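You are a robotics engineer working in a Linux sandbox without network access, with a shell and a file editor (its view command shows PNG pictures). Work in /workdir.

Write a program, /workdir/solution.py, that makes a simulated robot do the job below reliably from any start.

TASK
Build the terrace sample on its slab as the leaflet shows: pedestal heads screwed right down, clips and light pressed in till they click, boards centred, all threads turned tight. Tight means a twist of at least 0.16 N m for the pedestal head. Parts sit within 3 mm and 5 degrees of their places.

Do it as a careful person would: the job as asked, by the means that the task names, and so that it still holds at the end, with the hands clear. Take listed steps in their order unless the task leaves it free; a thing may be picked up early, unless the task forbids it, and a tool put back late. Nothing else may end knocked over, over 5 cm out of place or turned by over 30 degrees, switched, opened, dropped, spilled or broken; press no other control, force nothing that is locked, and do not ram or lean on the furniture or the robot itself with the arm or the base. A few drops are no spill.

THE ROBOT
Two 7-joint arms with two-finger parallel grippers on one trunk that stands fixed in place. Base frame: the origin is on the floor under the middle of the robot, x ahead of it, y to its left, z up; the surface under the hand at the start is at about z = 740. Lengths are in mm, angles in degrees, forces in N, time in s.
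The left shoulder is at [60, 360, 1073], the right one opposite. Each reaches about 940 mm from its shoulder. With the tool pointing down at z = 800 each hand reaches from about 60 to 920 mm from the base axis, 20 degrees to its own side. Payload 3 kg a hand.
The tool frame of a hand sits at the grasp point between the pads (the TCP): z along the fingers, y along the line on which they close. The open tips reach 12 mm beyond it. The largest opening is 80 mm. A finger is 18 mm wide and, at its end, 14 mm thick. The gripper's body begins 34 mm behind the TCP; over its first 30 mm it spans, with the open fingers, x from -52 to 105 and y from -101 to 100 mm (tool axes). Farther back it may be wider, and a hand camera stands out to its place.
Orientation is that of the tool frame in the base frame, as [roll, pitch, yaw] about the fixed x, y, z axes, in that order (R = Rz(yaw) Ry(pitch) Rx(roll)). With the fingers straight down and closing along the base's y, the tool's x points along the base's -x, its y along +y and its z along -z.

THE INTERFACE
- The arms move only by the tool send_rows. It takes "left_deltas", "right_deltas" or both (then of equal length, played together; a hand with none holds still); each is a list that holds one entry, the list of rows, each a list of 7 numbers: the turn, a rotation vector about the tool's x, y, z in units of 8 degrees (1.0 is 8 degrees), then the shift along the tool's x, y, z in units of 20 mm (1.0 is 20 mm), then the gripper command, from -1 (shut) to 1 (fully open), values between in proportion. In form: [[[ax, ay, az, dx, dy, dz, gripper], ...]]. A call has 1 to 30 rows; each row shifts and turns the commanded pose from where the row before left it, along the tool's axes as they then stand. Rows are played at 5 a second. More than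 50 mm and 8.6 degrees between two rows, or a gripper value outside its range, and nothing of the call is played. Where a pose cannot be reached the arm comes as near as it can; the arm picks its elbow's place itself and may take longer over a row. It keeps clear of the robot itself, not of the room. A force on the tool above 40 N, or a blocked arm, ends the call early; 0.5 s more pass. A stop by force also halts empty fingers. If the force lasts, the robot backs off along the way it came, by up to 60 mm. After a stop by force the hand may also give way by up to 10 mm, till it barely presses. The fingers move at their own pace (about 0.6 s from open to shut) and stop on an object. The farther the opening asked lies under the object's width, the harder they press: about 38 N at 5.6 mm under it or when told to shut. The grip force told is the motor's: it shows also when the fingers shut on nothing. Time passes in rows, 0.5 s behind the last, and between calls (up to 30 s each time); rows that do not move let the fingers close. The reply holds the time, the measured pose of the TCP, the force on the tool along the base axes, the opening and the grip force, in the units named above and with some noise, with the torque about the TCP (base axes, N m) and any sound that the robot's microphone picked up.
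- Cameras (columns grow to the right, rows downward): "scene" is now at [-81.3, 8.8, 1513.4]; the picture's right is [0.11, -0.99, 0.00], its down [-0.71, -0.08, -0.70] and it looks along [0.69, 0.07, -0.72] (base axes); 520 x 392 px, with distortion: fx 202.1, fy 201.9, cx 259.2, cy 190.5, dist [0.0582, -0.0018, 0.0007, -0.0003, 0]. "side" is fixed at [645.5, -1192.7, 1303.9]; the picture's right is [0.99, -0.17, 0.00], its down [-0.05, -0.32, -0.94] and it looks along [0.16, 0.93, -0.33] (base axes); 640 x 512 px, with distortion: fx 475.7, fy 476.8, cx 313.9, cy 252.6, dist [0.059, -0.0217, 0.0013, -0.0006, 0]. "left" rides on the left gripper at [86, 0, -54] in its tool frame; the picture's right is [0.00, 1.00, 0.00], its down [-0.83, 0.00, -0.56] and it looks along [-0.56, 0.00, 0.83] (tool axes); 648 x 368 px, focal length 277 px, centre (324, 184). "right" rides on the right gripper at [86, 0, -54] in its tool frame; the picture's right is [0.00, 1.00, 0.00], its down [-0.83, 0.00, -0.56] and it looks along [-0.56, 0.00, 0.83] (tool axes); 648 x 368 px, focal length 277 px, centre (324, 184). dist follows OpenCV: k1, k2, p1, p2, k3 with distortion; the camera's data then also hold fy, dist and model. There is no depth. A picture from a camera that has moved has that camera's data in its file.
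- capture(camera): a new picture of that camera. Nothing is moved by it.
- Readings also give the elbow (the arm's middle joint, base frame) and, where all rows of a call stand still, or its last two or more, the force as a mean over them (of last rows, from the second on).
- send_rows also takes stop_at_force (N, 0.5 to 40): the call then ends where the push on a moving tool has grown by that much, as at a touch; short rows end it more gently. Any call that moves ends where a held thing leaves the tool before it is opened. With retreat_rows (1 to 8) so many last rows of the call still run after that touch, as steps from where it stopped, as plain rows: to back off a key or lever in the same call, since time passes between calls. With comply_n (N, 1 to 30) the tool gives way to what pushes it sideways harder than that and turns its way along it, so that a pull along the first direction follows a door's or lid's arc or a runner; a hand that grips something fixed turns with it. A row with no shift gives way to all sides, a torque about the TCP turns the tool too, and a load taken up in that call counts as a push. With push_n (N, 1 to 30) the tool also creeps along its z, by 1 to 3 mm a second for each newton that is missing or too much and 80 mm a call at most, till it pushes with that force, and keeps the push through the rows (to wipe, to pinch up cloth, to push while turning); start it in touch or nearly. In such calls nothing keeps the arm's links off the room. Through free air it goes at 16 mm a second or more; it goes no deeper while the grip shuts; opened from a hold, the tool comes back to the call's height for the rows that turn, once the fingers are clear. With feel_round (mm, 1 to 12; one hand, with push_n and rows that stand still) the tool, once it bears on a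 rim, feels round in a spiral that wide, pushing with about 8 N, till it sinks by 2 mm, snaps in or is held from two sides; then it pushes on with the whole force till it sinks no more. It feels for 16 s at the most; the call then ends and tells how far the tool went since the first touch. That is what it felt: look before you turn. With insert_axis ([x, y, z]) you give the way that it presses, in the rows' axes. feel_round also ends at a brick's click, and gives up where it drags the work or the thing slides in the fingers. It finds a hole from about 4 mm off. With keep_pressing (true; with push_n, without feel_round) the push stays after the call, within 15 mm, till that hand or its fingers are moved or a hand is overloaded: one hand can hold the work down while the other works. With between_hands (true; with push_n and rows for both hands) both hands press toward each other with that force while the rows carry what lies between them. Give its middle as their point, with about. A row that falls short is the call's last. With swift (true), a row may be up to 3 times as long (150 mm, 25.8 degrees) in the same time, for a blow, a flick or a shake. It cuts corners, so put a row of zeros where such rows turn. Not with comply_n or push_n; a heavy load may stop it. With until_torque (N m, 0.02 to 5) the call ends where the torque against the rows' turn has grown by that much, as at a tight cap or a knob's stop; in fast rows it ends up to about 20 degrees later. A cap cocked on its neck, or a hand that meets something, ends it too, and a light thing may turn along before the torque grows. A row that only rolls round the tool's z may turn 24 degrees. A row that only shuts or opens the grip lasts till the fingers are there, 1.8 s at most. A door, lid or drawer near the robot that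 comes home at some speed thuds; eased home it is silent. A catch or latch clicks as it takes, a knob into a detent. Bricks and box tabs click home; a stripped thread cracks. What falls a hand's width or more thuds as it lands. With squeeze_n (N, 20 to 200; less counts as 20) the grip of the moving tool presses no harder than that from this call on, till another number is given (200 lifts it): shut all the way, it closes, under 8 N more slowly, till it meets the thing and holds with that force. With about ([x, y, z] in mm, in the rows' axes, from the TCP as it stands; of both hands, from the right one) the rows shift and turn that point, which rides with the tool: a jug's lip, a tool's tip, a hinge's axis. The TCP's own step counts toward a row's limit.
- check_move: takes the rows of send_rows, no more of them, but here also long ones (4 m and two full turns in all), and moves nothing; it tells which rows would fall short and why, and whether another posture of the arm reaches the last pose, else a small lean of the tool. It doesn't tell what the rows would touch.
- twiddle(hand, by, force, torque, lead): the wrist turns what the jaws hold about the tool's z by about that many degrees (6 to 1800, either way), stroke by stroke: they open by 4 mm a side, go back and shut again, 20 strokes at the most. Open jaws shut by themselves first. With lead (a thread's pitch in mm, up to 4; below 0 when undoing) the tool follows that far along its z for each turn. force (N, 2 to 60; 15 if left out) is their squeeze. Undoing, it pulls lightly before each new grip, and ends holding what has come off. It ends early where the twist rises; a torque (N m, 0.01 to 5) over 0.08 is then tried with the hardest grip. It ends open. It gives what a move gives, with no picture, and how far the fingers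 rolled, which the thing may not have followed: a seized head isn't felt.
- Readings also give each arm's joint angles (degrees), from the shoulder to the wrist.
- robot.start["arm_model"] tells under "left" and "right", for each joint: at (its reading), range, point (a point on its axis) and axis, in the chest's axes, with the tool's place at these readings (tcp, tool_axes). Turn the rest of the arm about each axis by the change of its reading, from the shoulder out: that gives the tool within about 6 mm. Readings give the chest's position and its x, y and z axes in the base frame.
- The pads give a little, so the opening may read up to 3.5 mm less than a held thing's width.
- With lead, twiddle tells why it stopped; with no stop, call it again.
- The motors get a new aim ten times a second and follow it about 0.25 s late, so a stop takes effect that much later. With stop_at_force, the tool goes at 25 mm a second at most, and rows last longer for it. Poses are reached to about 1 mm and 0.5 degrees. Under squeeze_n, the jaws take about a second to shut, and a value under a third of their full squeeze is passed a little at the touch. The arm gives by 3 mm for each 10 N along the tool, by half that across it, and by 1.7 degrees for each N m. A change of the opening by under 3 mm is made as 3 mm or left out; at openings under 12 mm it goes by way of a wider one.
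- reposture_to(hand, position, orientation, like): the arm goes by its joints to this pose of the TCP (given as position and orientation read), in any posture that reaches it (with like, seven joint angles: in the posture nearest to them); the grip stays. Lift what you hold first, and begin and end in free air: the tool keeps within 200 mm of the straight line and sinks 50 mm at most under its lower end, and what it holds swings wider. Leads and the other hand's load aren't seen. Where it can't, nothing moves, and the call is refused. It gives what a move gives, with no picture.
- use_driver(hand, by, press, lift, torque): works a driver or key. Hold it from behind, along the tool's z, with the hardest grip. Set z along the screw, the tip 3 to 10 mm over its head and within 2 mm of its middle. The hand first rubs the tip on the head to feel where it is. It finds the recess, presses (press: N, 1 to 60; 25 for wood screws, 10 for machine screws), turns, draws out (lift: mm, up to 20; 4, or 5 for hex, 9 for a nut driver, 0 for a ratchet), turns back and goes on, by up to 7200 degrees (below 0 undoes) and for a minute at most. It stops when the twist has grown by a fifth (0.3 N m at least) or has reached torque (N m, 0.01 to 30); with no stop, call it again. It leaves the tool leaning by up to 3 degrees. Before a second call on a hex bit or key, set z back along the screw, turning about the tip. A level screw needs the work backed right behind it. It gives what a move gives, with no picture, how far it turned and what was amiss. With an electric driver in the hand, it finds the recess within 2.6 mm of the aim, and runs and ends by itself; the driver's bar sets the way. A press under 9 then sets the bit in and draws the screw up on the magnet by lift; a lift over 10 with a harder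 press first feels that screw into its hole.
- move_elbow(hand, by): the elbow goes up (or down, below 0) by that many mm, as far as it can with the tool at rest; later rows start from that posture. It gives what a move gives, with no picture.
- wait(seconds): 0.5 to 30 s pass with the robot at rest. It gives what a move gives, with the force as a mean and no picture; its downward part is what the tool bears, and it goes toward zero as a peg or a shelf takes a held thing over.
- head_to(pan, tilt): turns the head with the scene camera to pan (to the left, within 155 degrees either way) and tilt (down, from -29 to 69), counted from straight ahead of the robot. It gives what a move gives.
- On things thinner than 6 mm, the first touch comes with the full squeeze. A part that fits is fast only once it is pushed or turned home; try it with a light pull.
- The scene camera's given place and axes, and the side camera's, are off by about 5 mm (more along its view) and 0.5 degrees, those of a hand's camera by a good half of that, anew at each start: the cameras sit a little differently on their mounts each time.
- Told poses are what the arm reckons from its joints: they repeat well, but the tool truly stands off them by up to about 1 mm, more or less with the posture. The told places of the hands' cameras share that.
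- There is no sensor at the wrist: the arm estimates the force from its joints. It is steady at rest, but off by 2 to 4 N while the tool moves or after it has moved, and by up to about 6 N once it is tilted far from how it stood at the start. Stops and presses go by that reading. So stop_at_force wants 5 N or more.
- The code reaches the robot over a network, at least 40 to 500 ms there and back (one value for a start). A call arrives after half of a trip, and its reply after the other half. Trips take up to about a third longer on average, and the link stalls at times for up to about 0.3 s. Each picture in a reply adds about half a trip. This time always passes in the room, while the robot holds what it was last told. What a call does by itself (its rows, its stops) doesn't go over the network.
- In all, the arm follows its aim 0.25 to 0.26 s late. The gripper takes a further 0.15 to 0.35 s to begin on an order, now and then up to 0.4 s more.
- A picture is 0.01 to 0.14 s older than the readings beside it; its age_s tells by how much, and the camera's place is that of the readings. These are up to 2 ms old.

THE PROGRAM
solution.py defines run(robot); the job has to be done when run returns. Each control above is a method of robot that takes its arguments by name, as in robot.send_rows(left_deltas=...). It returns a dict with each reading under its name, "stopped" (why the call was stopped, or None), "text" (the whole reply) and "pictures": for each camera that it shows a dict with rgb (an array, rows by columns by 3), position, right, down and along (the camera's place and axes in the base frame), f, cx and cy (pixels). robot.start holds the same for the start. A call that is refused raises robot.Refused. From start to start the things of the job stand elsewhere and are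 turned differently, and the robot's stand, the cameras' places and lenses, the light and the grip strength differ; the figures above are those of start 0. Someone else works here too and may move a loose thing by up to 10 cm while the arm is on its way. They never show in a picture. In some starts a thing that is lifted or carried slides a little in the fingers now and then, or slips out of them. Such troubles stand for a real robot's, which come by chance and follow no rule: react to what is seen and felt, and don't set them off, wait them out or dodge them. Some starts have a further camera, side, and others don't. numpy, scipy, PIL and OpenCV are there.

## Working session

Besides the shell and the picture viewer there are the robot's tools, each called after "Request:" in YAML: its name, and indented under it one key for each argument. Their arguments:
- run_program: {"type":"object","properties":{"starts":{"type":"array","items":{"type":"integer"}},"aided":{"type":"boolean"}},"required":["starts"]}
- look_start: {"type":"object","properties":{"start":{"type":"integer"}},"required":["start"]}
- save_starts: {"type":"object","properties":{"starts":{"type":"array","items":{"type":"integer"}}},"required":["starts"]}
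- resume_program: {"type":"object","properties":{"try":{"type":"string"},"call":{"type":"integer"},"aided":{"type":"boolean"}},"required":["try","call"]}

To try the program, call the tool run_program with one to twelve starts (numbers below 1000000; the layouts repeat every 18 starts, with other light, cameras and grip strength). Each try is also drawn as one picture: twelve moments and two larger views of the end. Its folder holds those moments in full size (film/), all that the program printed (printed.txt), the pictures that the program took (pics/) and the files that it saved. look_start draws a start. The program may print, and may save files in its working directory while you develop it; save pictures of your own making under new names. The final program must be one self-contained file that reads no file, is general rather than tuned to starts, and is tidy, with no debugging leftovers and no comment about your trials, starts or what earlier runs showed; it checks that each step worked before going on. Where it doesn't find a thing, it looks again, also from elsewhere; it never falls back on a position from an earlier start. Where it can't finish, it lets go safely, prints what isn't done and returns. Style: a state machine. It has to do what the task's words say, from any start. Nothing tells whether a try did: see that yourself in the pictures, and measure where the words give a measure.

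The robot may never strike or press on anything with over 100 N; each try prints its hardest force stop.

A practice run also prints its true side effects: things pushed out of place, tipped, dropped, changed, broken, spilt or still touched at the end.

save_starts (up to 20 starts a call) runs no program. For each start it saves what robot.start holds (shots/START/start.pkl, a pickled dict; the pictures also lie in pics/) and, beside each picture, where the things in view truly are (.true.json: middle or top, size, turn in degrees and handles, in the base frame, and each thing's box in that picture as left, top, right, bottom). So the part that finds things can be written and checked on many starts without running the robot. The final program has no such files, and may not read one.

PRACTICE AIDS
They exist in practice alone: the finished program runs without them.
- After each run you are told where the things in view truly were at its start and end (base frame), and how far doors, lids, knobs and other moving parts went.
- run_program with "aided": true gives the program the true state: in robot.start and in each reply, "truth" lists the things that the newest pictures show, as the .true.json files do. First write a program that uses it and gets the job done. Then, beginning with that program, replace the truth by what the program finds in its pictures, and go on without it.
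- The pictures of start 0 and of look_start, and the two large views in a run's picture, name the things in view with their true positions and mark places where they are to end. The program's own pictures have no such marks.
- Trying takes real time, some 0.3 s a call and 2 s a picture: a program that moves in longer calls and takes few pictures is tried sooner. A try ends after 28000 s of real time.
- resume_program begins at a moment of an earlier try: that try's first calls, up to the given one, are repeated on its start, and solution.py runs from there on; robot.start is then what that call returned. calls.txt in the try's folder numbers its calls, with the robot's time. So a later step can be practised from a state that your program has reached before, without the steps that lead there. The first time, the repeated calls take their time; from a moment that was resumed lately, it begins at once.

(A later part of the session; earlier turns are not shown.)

```bash
cd /workdir && cat dev/p4_arms.py
```

```text
# ---------------------------------------------------------------- arms

WRIST_BEHIND, WRIST_ASIDE = 207.0, 88.0     # the wrist's centre, from the TCP
WRIST_REACH = 713.0                         # how far from the shoulder that centre can be
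WRIST_SWING = 145.0                         # how far the last joint may turn either way from the middle of its range


class Trouble(Exception):
    """Something didn't go as the present step needs it to."""


class Link:
    """The robot, with its newest readings."""

    def __init__(self, robot):
        self.robot, self.reading = robot, robot.start
        self.snaps = 0      # how many clicks were heard

    def send(self, **arguments):
        try:
            self.reading = self.robot.send_rows(**arguments)
        except self.robot.Refused as refusal:
            raise Trouble(f"a move was refused: {refusal}")
        self.snaps += any(line.startswith("heard") and ("snap" in line or "click" in line)
                          for line in self.reading["text"].splitlines())
        return self.reading["stopped"]


class Arm:
    """One arm with its gripper and camera. `aim` is the pose last commanded, `pose` the one measured."""

    def __init__(self, link, side):
        self.link, self.side = link, side
        start = link.reading
        self.sign = 1 if side == "left" else -1
        self.shoulder = np.add(start["chest position"], start["arm_model"][side]["point"][0])
        self.aim, self.opening = self.pose, self.width
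        self.camera_seat = inverse(self.pose) @ Shot(start["pictures"][side]).told
        self.mount = np.eye(4)      # the camera's true place relative to its told one
        self.load = None

    def read(self, name):
        return np.array(self.link.reading[f"{self.side}_{name}"], float)

    @property
    def pose(self):
        return pose(self.read("position"), Rotation.from_euler("xyz", self.read("orientation"), degrees=True).as_matrix())

    @property
    def width(self):
        return float(self.read("width"))

    @property
    def holds_load(self):
        return self.load is not None and self.width > self.load.kind.width / 2

    def bearing(self, point):
        return heading(np.asarray(point)[:2] - self.shoulder[:2])

    def middle_yaw(self, point):
        """The tool's yaw at which the last joint stands in the middle of its range."""
        return self.bearing(point) - 45 * self.sign

    def angles(self, tool):
        """The tool's yaw, counted so that the last joint can follow it, and its lean as a rotation vector."""
        axis = np.cross(-UP, tool[:3, 2])
        lean = unit(axis) * math.degrees(math.atan2(norm(axis), -tool[2, 2]))
        yaw = heading(twist([0, 0, 0, *-lean])[:3, :3] @ tool[:3, 1]) - 90
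        middle = self.middle_yaw(tool[:3, 3])
        return middle + wrap(yaw - middle), lean

    def swing(self, tool):
        return self.angles(tool)[0] - self.middle_yaw(tool[:3, 3])

    def spare_reach(self, tool):
        """By how many mm the pose lies within the arm's reach."""
        if abs(self.swing(tool)) > WRIST_SWING:
            return -math.inf
        x, y, z = apply(inverse(tool), self.shoulder)
        return WRIST_REACH - math.hypot(math.hypot(x, y) - WRIST_ASIDE, z + WRIST_BEHIND)

    def line(self, start, goal, step):
        """Poses along the straight way between two poses, a row apart."""
        (yaw, lean), (goal_yaw, goal_lean) = self.angles(start), self.angles(goal)
        way = goal[:3, 3] - start[:3, 3]
        rows = max(1, math.ceil(max(norm(way) / step, (abs(goal_yaw - yaw) + norm(goal_lean - lean)) / 8.4)))
        return [twist([*(start[:3, 3] + t * way), *(lean + t * (goal_lean - lean))])
                @ pose(axes=turn("z", yaw + t * (goal_yaw - yaw)) @ DOWN) for t in np.arange(1, rows + 1) / rows]

    def rows(self, poses):
        """The rows that lead through these poses; the aim moves on to the last."""
        rows = []
        for goal in poses:
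            step = inverse(self.aim) @ goal
            rows.append([*rotation_vector(step[:3, :3]) / 8, *step[:3, 3] / 20, min(1.0, self.opening / 40 - 1)])
            self.aim = goal
        return [np.round(rows, 6).tolist()]

    def play(self, poses, **options):
        """Go through the poses. Tells whether the force or torque named in the options ended the move."""
        for first in range(0, len(poses), 30):
            stopped = self.link.send(**{f"{self.side}_deltas": self.rows(poses[first:first + 30])}, **options)
            if stopped or "out of reach" in self.link.reading["text"]:
                self.aim = self.pose
            if self.load and not self.holds_load:
                raise Trouble(f"the {self.load.kind.name} left the fingers")
            if stopped and "asked" in stopped:
                return True
            if stopped:
                raise Trouble(f"the {self.side} arm was stopped: {stopped}")
        return False

    def move(self, *goals, step=45.0, rest=0, **options):
        """Go straight from goal to goal, with a pause at each corner."""
        poses = [self.aim]
        for goal in goals:
            if not np.allclose(goal, poses[-1], atol=0.02):
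                poses += self.line(poses[-1], goal, step) + [goal]
        return self.play(poses[1:-1] + [goals[-1]] * rest, **options)

    def align(self, goal):
        """In free air: take out what is left between the measured pose and the goal."""
        for _ in range(2):
            miss = inverse(self.pose) @ goal
            if norm(miss[:3, 3]) < 0.7 and norm(rotation_vector(miss[:3, :3])) < 0.5:
                return
            self.aim = self.pose
            self.move(goal, step=20, rest=1)
        if norm(goal[:3, 3] - self.pose[:3, 3]) > 3:
            raise Trouble(f"the {self.side} hand doesn't get to its place")

    def roll(self, degrees, lead=0.0, step=22.5, rest=0, **options):
        """Turn about the tool's z, following a thread of that lead."""
        rows = max(1, math.ceil(abs(degrees) / step))
        poses = [self.aim @ pose((0, 0, lead * angle / 360), turn("z", angle))
                 for angle in np.arange(1, rows + 1) * degrees / rows]
        return self.play(poses + poses[-1:] * rest, **options)

    def grip(self, opening, squeeze=200):
        self.opening = opening
        self.play([self.aim], squeeze_n=squeeze)

    def shoot(self, picture=None):
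        shot = Shot(picture or self.link.robot.capture(camera=self.side)["pictures"][self.side], self.mount)
        fingers = [block(None, *box) for box in gripper_boxes(self.width)[:8]]
        shot.fingers = [(fingers, shot.told @ inverse(self.camera_seat))]
        return shot

    def view(self, point, distance, axes):
        """The pose from which the camera looks at a point, leaning outward as far as the reach asks for."""
        outward = turn("z", self.bearing(point)) @ (0, -1, 0)
        for lean in range(0, 40, 5):
            leaning_axes = turn(outward, lean) @ axes
            tool = pose(point - leaning_axes @ (CAMERA + distance * SIGHT), leaning_axes)
            if self.spare_reach(tool) > 0:
                return tool
        raise Trouble(f"the {self.side} camera can't get a view of {np.round(point)}")

    def facing(self, point, yaw=0.0, lean=0.0):
        """Tool axes with the camera on the shoulder's side of the point (or turned by yaw), leaning outward."""
        return turn("z", self.bearing(point)) @ turn("y", -lean) @ turn("z", yaw) @ DOWN
```

```bash
cd /workdir && cat dev/p5_world.py
```

```text
# ---------------------------------------------------------------- what is where

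class World:
    """The slab, the parts seen so far and the room between them."""

    def __init__(self):
        self.slab = None
        self.parts = []
        self.table = TABLE_Z

    def loose(self, *kinds):
        return [part for part in self.parts if part.kind in kinds and part.bearer is None]

    @property
    def mounted(self):
        return [part for part in self.parts if part.bearer is self.slab]

    def obstacles(self, *but):
        """Points on all things that are not in a hand."""
        return np.vstack([np.zeros((0, 3))] + [part.skin for part in self.parts
                                               if part not in but and not isinstance(part.bearer, Arm)])

    def room(self, tool, opening, obstacles):
        """The least distance between the gripper and anything that it could meet on its way down to that pose."""
        boxes = gripper_boxes(opening)
        lowest = lowest_point(tool, opening)
        if lowest < self.table + 0.9:
            return -math.inf
        near = obstacles[(obstacles[:, 2] > lowest - 0.9) & (np.hypot(*(obstacles - tool[:3, 3])[:, :2].T) < 170)]
        points = apply(inverse(tool), near)[:, None]
        outside = np.maximum(boxes[..., 0] - points, points - boxes[..., 1])
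        return float((np.linalg.norm(np.maximum(outside, 0), axis=2) + np.minimum(outside.max(2), 0)).min(initial=100))

    def ceiling(self, start, goal):
        """The height of the tallest thing that a hand passes between two points."""
        points, way = self.obstacles(), (goal - start)[:2]
        along = np.clip((points - start)[:, :2] @ way / max(way @ way, 1e-6), 0, 1)
        near = np.linalg.norm((points - start)[:, :2] - along[:, None] * way, axis=1) < 140
        return points[near, 2].max(initial=self.table + HEAD.size[2])

    def track(self, shot):
        """Bring the slab's pose up to date from a picture. Tells whether it was seen."""
        result = fit([shot], self.slab, self.parts, (4, 4, 0.6, 0, 0, 1.2), 8, riders=self.mounted)
        if not result.good:
            for place in spot(shot, SLAB, self.table)[:2]:
                before, self.slab.pose = self.slab.pose, place
                result = fit([shot], self.slab, self.parts, (6, 6, 0.6, 0, 0, 2), 10, riders=self.mounted)
                self.slab.pose = before
                if result.good and result.count > 60:
                    break
            else:
                return False
        self.slab.pose = result.pose
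        return True

    def refit(self, shot, part, reach=8):
        """Fit a part that lies flat. A joist's holes repeat, so it is tried at several places along its length."""
        slack = (5, 5, 0.2, 0, 0, 2.5 if part.kind.period else 0)
        tries = [Part(part.kind, part.pose @ shift(x)) for x in ((0, -7, 7) if part.kind is JOIST else (0,))]
        others = [other for other in self.parts if other is not part]
        return max((fit([shot], trial, others, slack, reach) for trial in tries), key=lambda result: result.score)

    def refine(self, shot, part):
        """Take up the play that a mounted joist or board has on its guides."""
        if part.kind.period:
            riders = [other for other in self.mounted if other.kind.clicks and part.kind in (JOIST, DRILLED)
                      and abs(other.at[2] - part.at[2] - part.kind.size[2]) < 3 and part.covers(other.at)]
            result = fit([shot], part, self.parts, (0.7 if part.kind is JOIST else 2, 0.7, 0, 0, 0, 0.4), 5, riders)
            if result.good:
                change = result.pose @ inverse(part.pose)
                for member in (part, *riders):
                    member.pose = change @ member.pose

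    def fit_in_hand(self, shot, part):
        """Where a held part is: as it was grasped, unless the picture shows that it has shifted in the fingers."""
        others = [other for other in self.parts if other is not part]
        if part.kind is JOIST:
            roll = rotation_vector((part.local @ pose(axes=DOWN))[:3, :3])[0]
            tries = [Part(JOIST, part.pose @ shift(z=17) @ spin("x", share * roll) @ shift(z=-17)) for share in (0, 0.5, 1)]
            results = [fit([shot], trial, others, (1.5, 1.5, 2, 5, 2, 0.7), 14) for trial in tries]
        elif part.kind.period:
            results = [fit([shot], part, others, (0.5, 0.5, 1, 1, 1.5, 0.5), 8)]
        else:
            results = [fit([shot], part, others, (0.7, 0.4, 0.7, 0.5, 1, 0), 8)]
        best = max(results, key=lambda result: result.score)
        return best.pose if best.share > 0.5 else part.pose

    def review(self, shot, parts):
        """Bring loose parts up to date from a picture, and forget those that should show in it but don't."""
        for part in parts:
            result = self.refit(shot, part)
            if result.good:
                part.pose = result.pose
            elif result.expected >= 20 and result.share < 0.35:
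                self.parts.remove(part)

    def board_kind(self, shot, board):
        return DRILLED if fit([shot], Part(BORE, board.pose), [], (2, 2, 0, 0, 0, 0), 3).share > 0.6 else BOARD

    def settle(self, shot, kind, place):
        """Where a thing spotted on the table truly is, if the line of sight meets the slab or the holder first."""
        top = place[:3, 3] + UP * max(solid.points[:, 2].max() for solid in kind.solids if solid.mark)
        ray = shot.camera[:3, 3] - top
        for base in self.loose(SLAB, HOLDER):
            raised = place[:3, 3] + ray / ray[2] * (SLAB_TOP if base.kind is SLAB else HOLDER_TOP)
            if base.covers(raised):
                return pose(raised, place[:3, :3])
        return place

    def scan(self, shot, *kinds):
        """Add the upright parts of these kinds that a picture shows."""
        for kind in dict.fromkeys(BOARD if kind is DRILLED else kind for kind in kinds):
            trials = [Part(kind, self.settle(shot, kind, place)) for place in spot(shot, kind, self.table)]
            results = [self.refit(shot, trial, 10 if kind is BOARD else 6) for trial in trials]
            for result in sorted((result for result in results if result.good), key=lambda result: -result.score):
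                part, points = Part(kind, result.pose), self.obstacles()
                taken = part.covers(points[points[:, 2] > part.at[2] + 3], -3).any()
                if not taken and not (kind.clicks and part.at[2] < self.table + 5):
                    part.kind = self.board_kind(shot, part) if kind is BOARD else kind
                    self.parts.append(part)


def lowest_point(tool, opening):
    return float(((gripper_boxes(opening) * tool[2, :3, None]).min(2).sum(1)).min() + tool[2, 3])


@dataclass
class Plan:
    """Who takes which part how, and where it goes: to its seat, or to a resting place on the way."""
    cost: float
    arm: Arm
    part: Part
    hold: Hold
    turn: float
    resting_place: np.ndarray = None

    @property
    def tool(self):
        return self.part.pose @ spin("z", self.turn) @ self.hold.tool(self.part.kind.opening)


def best_turn(world, arm, kind, place, tool_on_part, obstacles, rises=(0,)):
    """Of the turns that leave a part at that place as it is, the one that suits the hand: (cost, turn, rise)."""
    options = [(math.inf, 0.0, 0.0)]
    for angle in kind.turns:
        for rise in rises:
            tool = shift(z=rise) @ place @ spin("z", angle) @ tool_on_part
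            spare, swing = arm.spare_reach(tool), arm.swing(tool)
            room = world.room(tool, kind.opening, obstacles) if spare > 0 and abs(swing) < WRIST_SWING - 12 else -1
            if room > -1:
                cost = 3 * max(0, 8 - room) + 0.5 * max(0, 15 - spare) + 0.04 * abs(swing - 25 * arm.sign) + rise
                options.append((cost, angle, rise))
    return min(options)


def best_plan(world, arms, parts, goal, failed=()):
    """The cheapest way to bring one of the parts to the goal with one hand, or None."""
    plans = []
    for part in parts:
        kind, obstacles = part.kind, world.obstacles(part)
        for arm in arms:
            for hold in sorted(kind.holds, key=lambda hold: hold.cost):
                if plans and hold.cost > min(plan.cost for plan in plans):
                    break
                tool = hold.tool(kind.opening)
                taking, angle, _ = best_turn(world, arm, kind, part.pose, tool, obstacles)
                if taking < math.inf:
                    placing = best_turn(world, arm, kind, goal, tool, obstacles, {0, kind.drop})[0]
                    penalty = sum(15 + 15 * (hold == old_hold) for old_part, old_hold in failed if old_part is part)
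                    if placing < math.inf:
                        plans.append(Plan(hold.cost + taking + placing + penalty, arm, part, hold, angle))
    return min(plans, key=lambda plan: plan.cost, default=None)
```

```bash
cd /workdir && sed -n 1,290p dev/p6_job.py
```

```text
# ---------------------------------------------------------------- the job

HOVER = 70.0            # how high over its place a part is held for a last look
CLEARANCE = 22.0        # between a travelling hand or its load and the things under it
TOUCH = 7.0             # N: the force at which a guarded move ends
PRESS_LIMIT = 33.0      # N
PITCH, STROKE = 4.0, 250.0
TIGHT = 0.35            # N m: twice what is asked, as the reading is noisy
CENTRED = 1.3           # mm
SETBACKS = 6            # how often one step may go wrong


class State(Enum):
    FIND_SLAB = auto()
    CALIBRATE = auto()
    SURVEY = auto()
    DRAW_SLAB = auto()
    CHOOSE = auto()
    SEARCH = auto()
    DRAG = auto()
    SIGHT = auto()
    GRASP = auto()
    CARRY = auto()
    LOWER = auto()
    PRESS = auto()
    RELEASE = auto()
    SCREW = auto()
    CHECK = auto()
    CENTRE = auto()
    RETURN_SLAB = auto()
    RECOVER = auto()
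    GIVE_UP = auto()
    PARK = auto()
    DONE = auto()


class Job:
    """The state machine. Each state is the method of its name, which returns the next state or raises Trouble."""

    def __init__(self, robot):
        self.link = Link(robot)
        self.arms = [Arm(self.link, side) for side in ("left", "right")]
        self.world = World()
        self.seats = leaflet_steps()
        self.stage = State.FIND_SLAB    # where to go on after a setback
        self.seat = self.plan = None    # the seat being filled, and how
        self.slab_home = None
        self.vacated = []               # (kind, place) of the parts taken so far
        self.failed = []                # (part, hold) of the grasps that went wrong
        self.setbacks = []
        self.shot = None

    def run(self):
        state = State.FIND_SLAB
        while state is not State.DONE:
            state = self.step(state)

    def step(self, state):
        try:
            return getattr(self, state.name.lower())()
        except Trouble as trouble:
            print(f"{state.name}: {trouble}")
            if state in (State.GIVE_UP, State.PARK):
                return State.PARK if state is State.GIVE_UP else State.DONE
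            self.setbacks.append((self.stage, self.seat))
            return State.RECOVER if self.setbacks.count(self.setbacks[-1]) <= SETBACKS else State.GIVE_UP

    # ------------------------------------------------------------ moves and looks that several states share

    def parking(self, arm):
        return pose((450, 480 * arm.sign, 1000), DOWN)

    def travel(self, arm, goal, rest=0):
        """Bring a hand to a pose, over everything that lies between."""
        ceiling = self.world.ceiling(arm.aim[:3, 3], goal[:3, 3]) + CLEARANCE
        load = arm.load.local if arm.load else None
        ends = []
        for tool in (arm.aim, goal):
            lowest = lowest_point(tool, arm.opening)
            if arm.load:
                lowest = min(lowest, apply(tool @ load, arm.load.kind.skin)[:, 2].min())
            ends.append(shift(z=max(0.0, ceiling - lowest)) @ tool)
        arm.move(*ends, goal, rest=rest)

    def make_room_for(self, arm):
        for other in self.arms:
            if other is not arm and norm((other.aim - self.parking(other))[:3, 3]) > 10:
                self.travel(other, self.parking(other))

    def look(self, arm, point, distance, axes=None):
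        self.make_room_for(arm)
        self.travel(arm, arm.view(point, distance, arm.facing(point) if axes is None else axes), rest=2)
        self.shot = arm.shoot()
        return self.shot

    def nearer_arm(self, point):
        return min(self.arms, key=lambda arm: norm(point - arm.shoulder))

    def overviews(self):
        """Pictures of the table, from several places and in several turns."""
        for x, y, distance, yaw in ((730, -270, 370, 90), (730, 370, 370, -90), (690, 40, 330, 30), (600, -230, 250, 0),
                                    (840, -290, 280, 60), (840, 380, 280, -60), (690, -470, 330, 0), (690, 90, 300, -100)):
            point = np.array([x, y, self.world.table])
            yield self.look(self.nearer_arm(point), point, distance, turn("z", yaw) @ DOWN)

    def find_slab_again(self, arm):
        """Bring the slab's pose up to date from the newest picture, or else from a wider view."""
        if not self.world.track(self.shot) and not self.world.track(self.look(arm, self.world.slab.middle, 330)):
            raise Trouble("the slab can't be made out")

    def place_of(self, seat):
        return (seat.on.part if seat.on else self.world.slab).pose @ seat.local

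    @property
    def goal(self):
        return self.place_of(self.seat) if self.plan.resting_place is None else self.plan.resting_place

    # ------------------------------------------------------------ getting ready

    def find_slab(self):
        first = [arm.shoot(self.link.robot.start["pictures"][arm.side]) for arm in self.arms]
        for shot in itertools.chain(first, self.overviews()):
            for place in spot(shot, SLAB, TABLE_Z)[:2]:
                result = fit([shot], Part(SLAB, place), [], (8, 8, 0.5, 0, 0, 3))
                if result.good and result.count > 60:
                    self.world.slab = Part(SLAB, result.pose)
                    self.world.parts = [self.world.slab]
                    return State.CALIBRATE
        raise Trouble("the slab isn't to be seen")

    def calibrate(self):
        """Find how each camera truly sits on its hand, from three views of the slab."""
        slab = self.world.slab
        for arm, height_slack in zip(self.arms, (1.5, 0.3)):
            arm.mount = np.eye(4)
            shots = [self.look(arm, slab.middle, distance, arm.facing(slab.at, yaw * arm.sign, lean))
                     for yaw, lean, distance in ((60, 10, 230), (0, 15, 300), (-60, 0, 220))]
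            result = fit(shots, slab, [], (8, 8, height_slack, 0, 0, 2), 12, mount_slack=(3, 3, 4, 0.6, 0.6, 0.6))
            if result.share < 0.65:
                raise Trouble("the views of the slab don't agree")
            slab.pose, arm.mount = result.pose, result.mount
        self.world.table, self.slab_home = slab.at[2], slab.pose
        return State.SURVEY

    def survey(self):
        self.stage = State.SURVEY
        for shot in itertools.islice(self.overviews(), 2):
            self.world.scan(shot, *LOOSE_KINDS)
        return State.DRAW_SLAB

    def studs_in_reach(self, slab_place, spare):
        hold = HEAD.holds[0].tool(HEAD.opening)
        points = [(slab_place @ seat.local @ hold)[:3, 3] for seat in self.seats if seat.kind is HEAD]
        return all(max(arm.spare_reach(pose(point, arm.facing(point))) for arm in self.arms) > spare for point in points)

    def together(self, way, rows, **options):
        """Shift both hands alike. Tells whether the move was stopped."""
        deltas = {f"{arm.side}_deltas": arm.rows([pose(np.multiply(way, row / rows)) @ arm.aim for row in range(1, rows + 1)])
                  for arm in self.arms}
        stopped = self.link.send(**deltas, **options)
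        if stopped:
            for arm in self.arms:
                arm.aim = arm.pose
        return bool(stopped)

    def draw_slab(self):
        """Draw the slab nearer by its two front pedestals, till an upright hand reaches every stud."""
        self.stage, slab = State.DRAW_SLAB, self.world.slab
        if self.studs_in_reach(slab.pose, 4):
            return State.CHOOSE
        pull = next((mm for mm in range(10, 130, 5) if self.studs_in_reach(shift(-mm) @ slab.pose, 10)), 130)
        for arm in self.arms:
            over = slab.pose @ flat(-88, 80 * arm.sign, 90, -90 * arm.sign) @ pose(axes=DOWN)
            arm.opening = 58
            self.travel(arm, shift(y=120 * arm.sign, z=30) @ over)
            arm.move(over, rest=1)
        if self.together((0, 0, -47), 8, stop_at_force=TOUCH + 3):
            raise Trouble("a finger met a pedestal")
        for arm in self.arms:
            arm.opening = 0
        self.together((0, 0, 0), 4, squeeze_n=200)
        held = all(abs(arm.width - 41.5) < 4 for arm in self.arms)
        if held:
            self.together((-pull, 0, 0), pull // 5)
            slab.pose = shift(-pull) @ slab.pose
        for arm in self.arms:
            arm.opening = 58
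        self.together((0, 0, 0), 4)
        self.together((0, 0, 60), 3)
        self.look(self.arms[1], slab.middle, 260)
        self.find_slab_again(self.arms[1])
        if not self.studs_in_reach(slab.pose, 4):
            raise Trouble("the slab didn't follow")
        return State.CHOOSE

    # ------------------------------------------------------------ fetching a part

    def choose(self):
        """Pick the next seat, and the part, hand and hold for it."""
        self.stage, self.plan = State.CHOOSE, None
        self.seat = next((seat for seat in self.seats if seat.part is None), None)
        if self.seat is None:
            return State.CENTRE
        parts, goal = self.world.loose(self.seat.kind), self.place_of(self.seat)
        if not parts:
            return State.SEARCH
        self.plan = best_plan(self.world, self.arms, parts, goal, self.failed)
        if self.plan is None and self.seat.kind is not JOIST:
            self.plan = self.relay_plan(parts, goal)
        return State.SIGHT if self.plan else State.DRAG

    def resting_places(self, kind):
        """Free places where a part can be put down: on the slab's middle, or where its like was taken from."""
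        places = [self.world.slab.pose @ shift(z=SLAB_TOP)] if kind in (HEAD, PAD) else []
        places += [place for taken, place in self.vacated if taken is kind]
        points = self.world.obstacles()
        return [place for place in places if not Part(kind, place).covers(points[points[:, 2] > place[2, 3] + 3], 4).any()]

    def relay_plan(self, parts, goal):
        """Where no hand reaches both a part and its seat: a plan to put it down where the other hand can take it."""
        kind = self.seat.kind
        for place in self.resting_places(kind):
            if best_plan(self.world, self.arms, [Part(kind, place)], goal):
                plan = best_plan(self.world, self.arms, parts, place, self.failed)
                if plan:
                    plan.resting_place = place
                    return plan
        return None

    def search(self):
        world, kind = self.world, self.seat.kind
        for shot in self.overviews():
            world.review(shot, world.loose(*LOOSE_KINDS))
            world.scan(shot, *LOOSE_KINDS)
            if world.loose(kind):
                return State.CHOOSE
        raise Trouble(f"no {kind.name} is to be seen")

    def find_again(self, arm, part, axes=None):
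        """Look closely at a loose part and its neighbours."""
        world, kind = self.world, part.kind
        if axes is None and kind.period:
            axes = min((part.pose[:3, :3] @ turn("z", angle) @ DOWN for angle in kind.turns),
                       key=lambda axes: abs(arm.swing(pose(part.at, axes))))
        shot = self.look(arm, part.middle, viewing_distance(kind), axes)
        near = [other for other in world.loose(*LOOSE_KINDS) if other is not part and norm(other.at - part.at) < 150]
        world.review(shot, near)
        result = world.refit(shot, part, 12)
        part.pose = result.pose
        if not result.good:
            world.parts.remove(part)
        elif kind in (BOARD, DRILLED):
            part.kind = world.board_kind(shot, part)
        if any(thing not in world.parts for thing in (part, *near)):
            world.scan(shot, *LOOSE_KINDS)
        if not result.good or part.kind is not kind:
            raise Trouble(f"the {kind.name} isn't where it was")

    def way_out(self, arm, part):
        """Where to shift a part so that it can be grasped: the first way that is enough, or else toward the arm."""
        place = part.pose
        ways = [-turn("z", arm.bearing(part.at) + angle)[:, 0] for angle in (0, 180, 45, -45, 135, -135, 90, -90)]
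        for way in ways:
            part.pose = pose(10 * way) @ place
            plan = best_plan(self.world, self.arms, [part], self.place_of(self.seat))
            part.pose = place
            if plan:
                return 22 * way
        return 34 * ways[0]

    def drag(self):
        """Shift a part that can't be grasped where it lies, with the shut fingertips on its top."""
        world = self.world
        part = min(world.loose(self.seat.kind), key=lambda part: norm(part.at - self.nearer_arm(part.at).shoulder))
        arm = self.nearer_arm(part.at)
        self.find_again(arm, part)
        before, way = part.at, self.way_out(arm, part)
        for ahead in (-7, 0, 7):
            top = pose(before + ahead * unit(way) + part.kind.size[2] * UP)
            plan = best_plan(world, [arm], [Part(TOUCH_POINT, top)], pose(way) @ top)
            if plan:
                break
        else:
            raise Trouble(f"the {part.kind.name} is out of reach")
        arm.opening = 0
        self.travel(arm, shift(z=13) @ plan.tool)
        if arm.move(shift(z=-10) @ plan.tool, step=2, stop_at_force=TOUCH):
            arm.move(shift(z=-9) @ arm.aim, pose(way - 9 * UP) @ arm.aim, step=4)
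```

```bash
cd /workdir && sed -n 291,570p dev/p6_job.py
```

```text
        arm.move(shift(z=30) @ arm.aim, step=10)
        part.pose = pose(way / 2) @ part.pose
        self.find_again(arm, part)
        if norm(part.at - before) < 4:
            raise Trouble(f"the {part.kind.name} didn't follow the fingers")
        return State.CHOOSE

    def sight(self):
        """See from close by where the part lies now, and settle on the hold."""
        plan, kind = self.plan, self.plan.part.kind
        plan.arm.opening = kind.opening
        self.find_again(plan.arm, plan.part, plan.tool[:3, :3])
        better = best_plan(self.world, [plan.arm], [plan.part], self.goal, self.failed)
        if better is None:
            raise Trouble(f"the fingers have no room at the {kind.name}")
        plan.hold, plan.turn = better.hold, better.turn
        return State.GRASP

    def grasp(self):
        plan, arm, part = self.plan, self.plan.arm, self.plan.part
        self.failed.append((part, plan.hold))
        tool, way = plan.tool, part.kind.size[2] - plan.hold.tips + 10
        arm.move(tool @ shift(z=-way), step=25, rest=1)
        arm.align(tool @ shift(z=-way))
        if arm.move(tool, step=5, stop_at_force=TOUCH) and norm(arm.pose[:3, 3] - tool[:3, 3]) > 2:
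            raise Trouble(f"a finger met something beside the {part.kind.name}")
        arm.grip(0)
        if abs(arm.width - part.kind.width) > 3.5:
            raise Trouble(f"the jaws didn't close on the {part.kind.name}")
        self.failed.pop()
        self.vacated.append((part.kind, part.pose))
        part.pose = part.pose @ spin("z", plan.turn)
        part.pass_to(arm)
        part.local = shift(y=-apply(part.local, (0, 0, plan.hold.tips + 7))[1]) @ part.local
        arm.load = part
        arm.move(shift(z=25) @ arm.aim, step=12)
        return State.CARRY

    # ------------------------------------------------------------ putting it in its place

    def home_tool(self):
        """The tool's pose with its load at the goal, and how far over that the fingers have to stay."""
        arm, part = self.plan.arm, self.plan.part
        on_part = inverse(part.local)
        cost, angle, rise = best_turn(self.world, arm, part.kind, self.goal, on_part, self.world.obstacles(),
                                      {0, part.kind.drop})
        if cost == math.inf:
            raise Trouble(f"the {arm.side} hand has no room at the {part.kind.name}'s place")
        self.plan.turn = angle
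        return self.goal @ spin("z", angle) @ on_part, rise

    def carry(self):
        """Bring the part over its place, and see both of them in one picture."""
        world, arm, part = self.world, self.plan.arm, self.plan.part
        tool, _ = self.home_tool()
        aside = np.zeros(3)
        if part.kind.period:
            across = self.goal[:3, 1]
            aside = 80 * across * np.sign(across @ (arm.shoulder - self.goal[:3, 3]))
        self.travel(arm, pose(aside + HOVER * UP) @ tool, rest=2)
        self.shot = arm.shoot()
        part.pose = world.fit_in_hand(self.shot, part)
        self.find_slab_again(arm)
        if self.seat.on and self.plan.resting_place is None:
            world.refine(self.shot, self.seat.on.part)
        return State.LOWER

    def lower(self):
        """Let the part down till it bears. Where it stands on a rim, try a little to each side."""
        arm, kind = self.plan.arm, self.plan.part.kind
        tool, rise = self.home_tool()
        rest = kind.rest if self.plan.resting_place is None else 0
        self.link.snaps = 0
        arm.move(shift(z=kind.entry + 30) @ tool, step=30)
        for x, y in ((0, 0), (2, 0), (-2, 0), (0, 2), (0, -2)):
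            aimed = pose(tool[:3, :3] @ (x, y, 0) * (1, 1, 0)) @ tool
            arm.move(shift(z=kind.entry + 5) @ aimed, step=15, rest=1)
            arm.align(shift(z=kind.entry + 5) @ aimed)
            self.free_force = arm.read("force")
            arm.move(shift(z=rise - 3) @ aimed, step=2.5, stop_at_force=TOUCH)
            if arm.pose[2, 3] - tool[2, 3] < rest + rise + 1.8:
                return State.PRESS if kind.clicks and self.plan.resting_place is None else State.RELEASE
            arm.move(shift(z=kind.entry + 5) @ aimed, step=10)
        raise Trouble(f"the {kind.name} doesn't go into its place")

    def press(self):
        """Press till it clicks. Under load the hand drifts away from its shoulder, so it is steered against that."""
        arm = self.plan.arm
        inward = -turn("z", arm.bearing(arm.pose[:3, 3]))[:, 0]
        for _ in range(12):
            force = arm.read("force") - self.free_force
            if self.link.snaps or force[2] > PRESS_LIMIT:
                break
            arm.move(pose(2.5 * (0.15 * inward - UP) + 0.08 * force * (1, 1, 0)) @ arm.aim)
        arm.move(arm.pose, step=8)
        if not self.link.snaps:
            raise Trouble(f"the {arm.load.kind.name} didn't click")
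        return State.RELEASE

    def release(self):
        arm, part = self.plan.arm, self.plan.part
        seated = self.plan.resting_place is None
        arm.load = None
        part.pass_to(self.world.slab if seated else None)
        arm.grip(part.kind.opening)
        if seated and part.kind is HEAD:
            return State.SCREW
        part.pose = self.goal @ spin("z", self.plan.turn)
        arm.move(arm.aim @ shift(z=-35), step=18)
        return State.CHECK if seated else State.CHOOSE

    def screw(self):
        """Turn the head down stroke by stroke, with a grip so light that it slips before the slab would turn."""
        arm, head = self.plan.arm, self.plan.part
        lowest = (self.goal @ HEAD.holds[0].tool(HEAD.opening))[:3, 3]
        height = head.at[2] - self.goal[2, 3]
        head.pose = self.goal
        start = turn("z", arm.middle_yaw(lowest) + STROKE / 2) @ DOWN
        arm.move(pose(lowest + height * UP, arm.facing(lowest, arm.angles(arm.aim)[0] - arm.bearing(lowest))))
        for _ in range(8):
            arm.roll(arm.angles(arm.aim)[0] - arm.angles(pose(lowest, start))[0])
            arm.align(pose(lowest + max(height, 0) * UP, start))
            arm.grip(0, squeeze=20)
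            if abs(arm.width - HEAD.width) > 3.5:
                raise Trouble("the jaws didn't close on the head")
            stopped = arm.roll(STROKE, PITCH, until_torque=0.45)
            height = arm.aim[2, 3] - lowest[2]
            if stopped:
                arm.roll(6, step=2, rest=3)
            torque = arm.read("wrist_torque")[2]
            arm.grip(HEAD.opening)
            if stopped and torque - arm.read("wrist_torque")[2] > TIGHT:
                arm.move(shift(z=55) @ arm.pose, step=18)
                return State.CHECK
        raise Trouble("the head doesn't get tight")

    def check(self):
        """See that the part sits where it belongs."""
        world, arm, part = self.world, self.plan.arm, self.plan.part
        self.look(arm, part.middle, viewing_distance(part.kind), arm.aim[:3, :3] if part.kind.period else None)
        self.find_slab_again(arm)
        result = fit([self.shot], part, world.parts, (2, 2, 1, 0, 0, 1.5 if part.kind.period else 0), 10)
        miss = (inverse(part.pose) @ result.pose)[:3, 3]
        if part.kind in (BOARD, DRILLED):
            miss[0] = 0
        if not result.good or norm(miss) > 2.5:
            raise Trouble(f"the {part.kind.name} doesn't sit in its place")
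        self.seat.part = part
        world.refine(self.shot, part)
        if part.kind in (BOARD, DRILLED):
            self.centre_board(self.seat)
        return State.CHOOSE

    def centre_board(self, seat):
        """Push a board along its clips till both ends stand out alike."""
        world, board = self.world, seat.part
        for attempt in range(4):
            result = fit([self.shot], board, world.parts, (5, 1, 0.3, 0, 0, 0.7), 10, riders=self.riders(seat))
            if not result.good:
                raise Trouble(f"the {board.kind.name} can't be made out")
            self.shift_with_riders(seat, result.pose)
            place = self.place_of(seat)
            off = (inverse(place) @ board.pose)[0, 3]
            if abs(off) < CENTRED:
                return
            outward = place[:3, 0] * np.sign(off)
            end = place[:3, 3] + outward * (BOARD.size[0] + 9 - 0.4 * attempt) + 20 * UP
            arm = self.nearer_arm(end)
            tool = pose(end, turn("z", heading(outward) + 180) @ DOWN)
            self.make_room_for(arm)
            arm.opening = 0
            beside = pose(outward * (abs(off) + 6)) @ tool
            self.travel(arm, shift(z=25) @ beside)
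            if arm.move(beside, step=5, stop_at_force=TOUCH):
                raise Trouble(f"a finger met the {board.kind.name}")
            arm.align(beside)
            arm.move(tool, step=1.5, rest=1)
            arm.move(beside, shift(z=40) @ beside, step=15)
            self.shift_with_riders(seat, pose(-abs(off) * outward) @ board.pose)
            arm.opening = BOARD.opening
            self.look(arm, board.middle, viewing_distance(BOARD), tool[:3, :3])
            self.find_slab_again(arm)
        raise Trouble(f"the {board.kind.name} isn't centred")

    def riders(self, seat):
        return [other.part for other in self.seats if other.on is seat and other.part]

    def shift_with_riders(self, seat, place):
        change = place @ inverse(seat.part.pose)
        for part in (seat.part, *self.riders(seat)):
            part.pose = change @ part.pose

    # ------------------------------------------------------------ finishing

    def centre(self):
        """A last look at the boards, which pressing in the light may have shifted."""
        self.stage = State.CENTRE
        slab = self.world.slab
        arm = self.nearer_arm(slab.at)
        self.look(arm, slab.at + 105 * UP, 290, slab.pose[:3, :3] @ turn("z", -90 * arm.sign) @ DOWN)
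        self.find_slab_again(arm)
        for seat in self.seats:
            if seat.kind in (BOARD, DRILLED):
                self.centre_board(seat)
        return State.RETURN_SLAB

    def return_slab(self):
        """Push the slab back to about where it stood."""
        self.stage, slab = State.RETURN_SLAB, self.world.slab
        way = (inverse(slab.pose) @ self.slab_home)[0, 3]
        if way < 30:
            return State.PARK
        arm = self.nearer_arm(slab.at)
        self.make_room_for(arm)
        behind = slab.pose @ pose((-SLAB.size[0] - 17, 0, 17), turn("y", -12) @ DOWN)
        arm.opening = 80
        self.travel(arm, slab.pose @ shift(-25, 0, 35) @ inverse(slab.pose) @ behind)
        if arm.move(behind, step=5, stop_at_force=TOUCH):
            raise Trouble("a finger met the slab")
        ahead = slab.pose[:3, 0]
        arm.move(pose((way - 5) * ahead) @ behind, step=4)
        arm.move(pose(-25 * ahead + 15 * UP) @ arm.aim, step=15)
        slab.pose = pose((way - 15) * ahead) @ slab.pose
        self.look(arm, slab.middle, 330)
        self.find_slab_again(arm)
        if norm(slab.at - self.slab_home[:3, 3]) > 35:
            raise Trouble("the slab didn't go back")
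        return State.PARK

    def recover(self):
        """Get the hands free after a setback, and take up the step again."""
        for arm in self.arms:
            arm.aim = arm.pose
            if arm.holds_load:
                arm.move(shift(z=30) @ arm.aim, step=10)
                return State.CARRY
            if arm.load:
                self.world.parts.remove(arm.load)
                arm.load = None
            if arm.width > 5 and arm.opening < arm.width - 2:
                arm.grip(min(80, arm.width + 10))
            if arm.aim[2, 3] < self.world.table + 170:
                arm.move(arm.aim @ shift(z=-50), step=15)
        if self.plan and self.plan.part.bearer is self.world.slab and self.seat.part is None:
            self.plan.part.pass_to(None)
        return self.stage

    def give_up(self):
        """Put down what is held, and tell what is left undone."""
        left = [seat.kind.name for seat in self.seats if seat.part is None]
        print("Not done:", ", ".join(left) or {State.CENTRE: "centring the boards"}.get(self.stage, "putting the slab back"))
        for arm in self.arms:
            arm.aim = arm.pose
            if arm.holds_load:
                self.plan.resting_place = self.vacated[-1][1]
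                tool, _ = self.home_tool()
                self.travel(arm, shift(z=25) @ tool)
                arm.move(shift(z=-3) @ tool, step=3, stop_at_force=TOUCH)
            arm.load = None
            arm.grip(min(80, arm.width + 10))
        return State.PARK

    def park(self):
        for arm in self.arms:
            self.travel(arm, self.parking(arm))
        return State.DONE


def viewing_distance(kind):
    return 260 if kind.period else 155


def run(robot):
    Job(robot).run()
```

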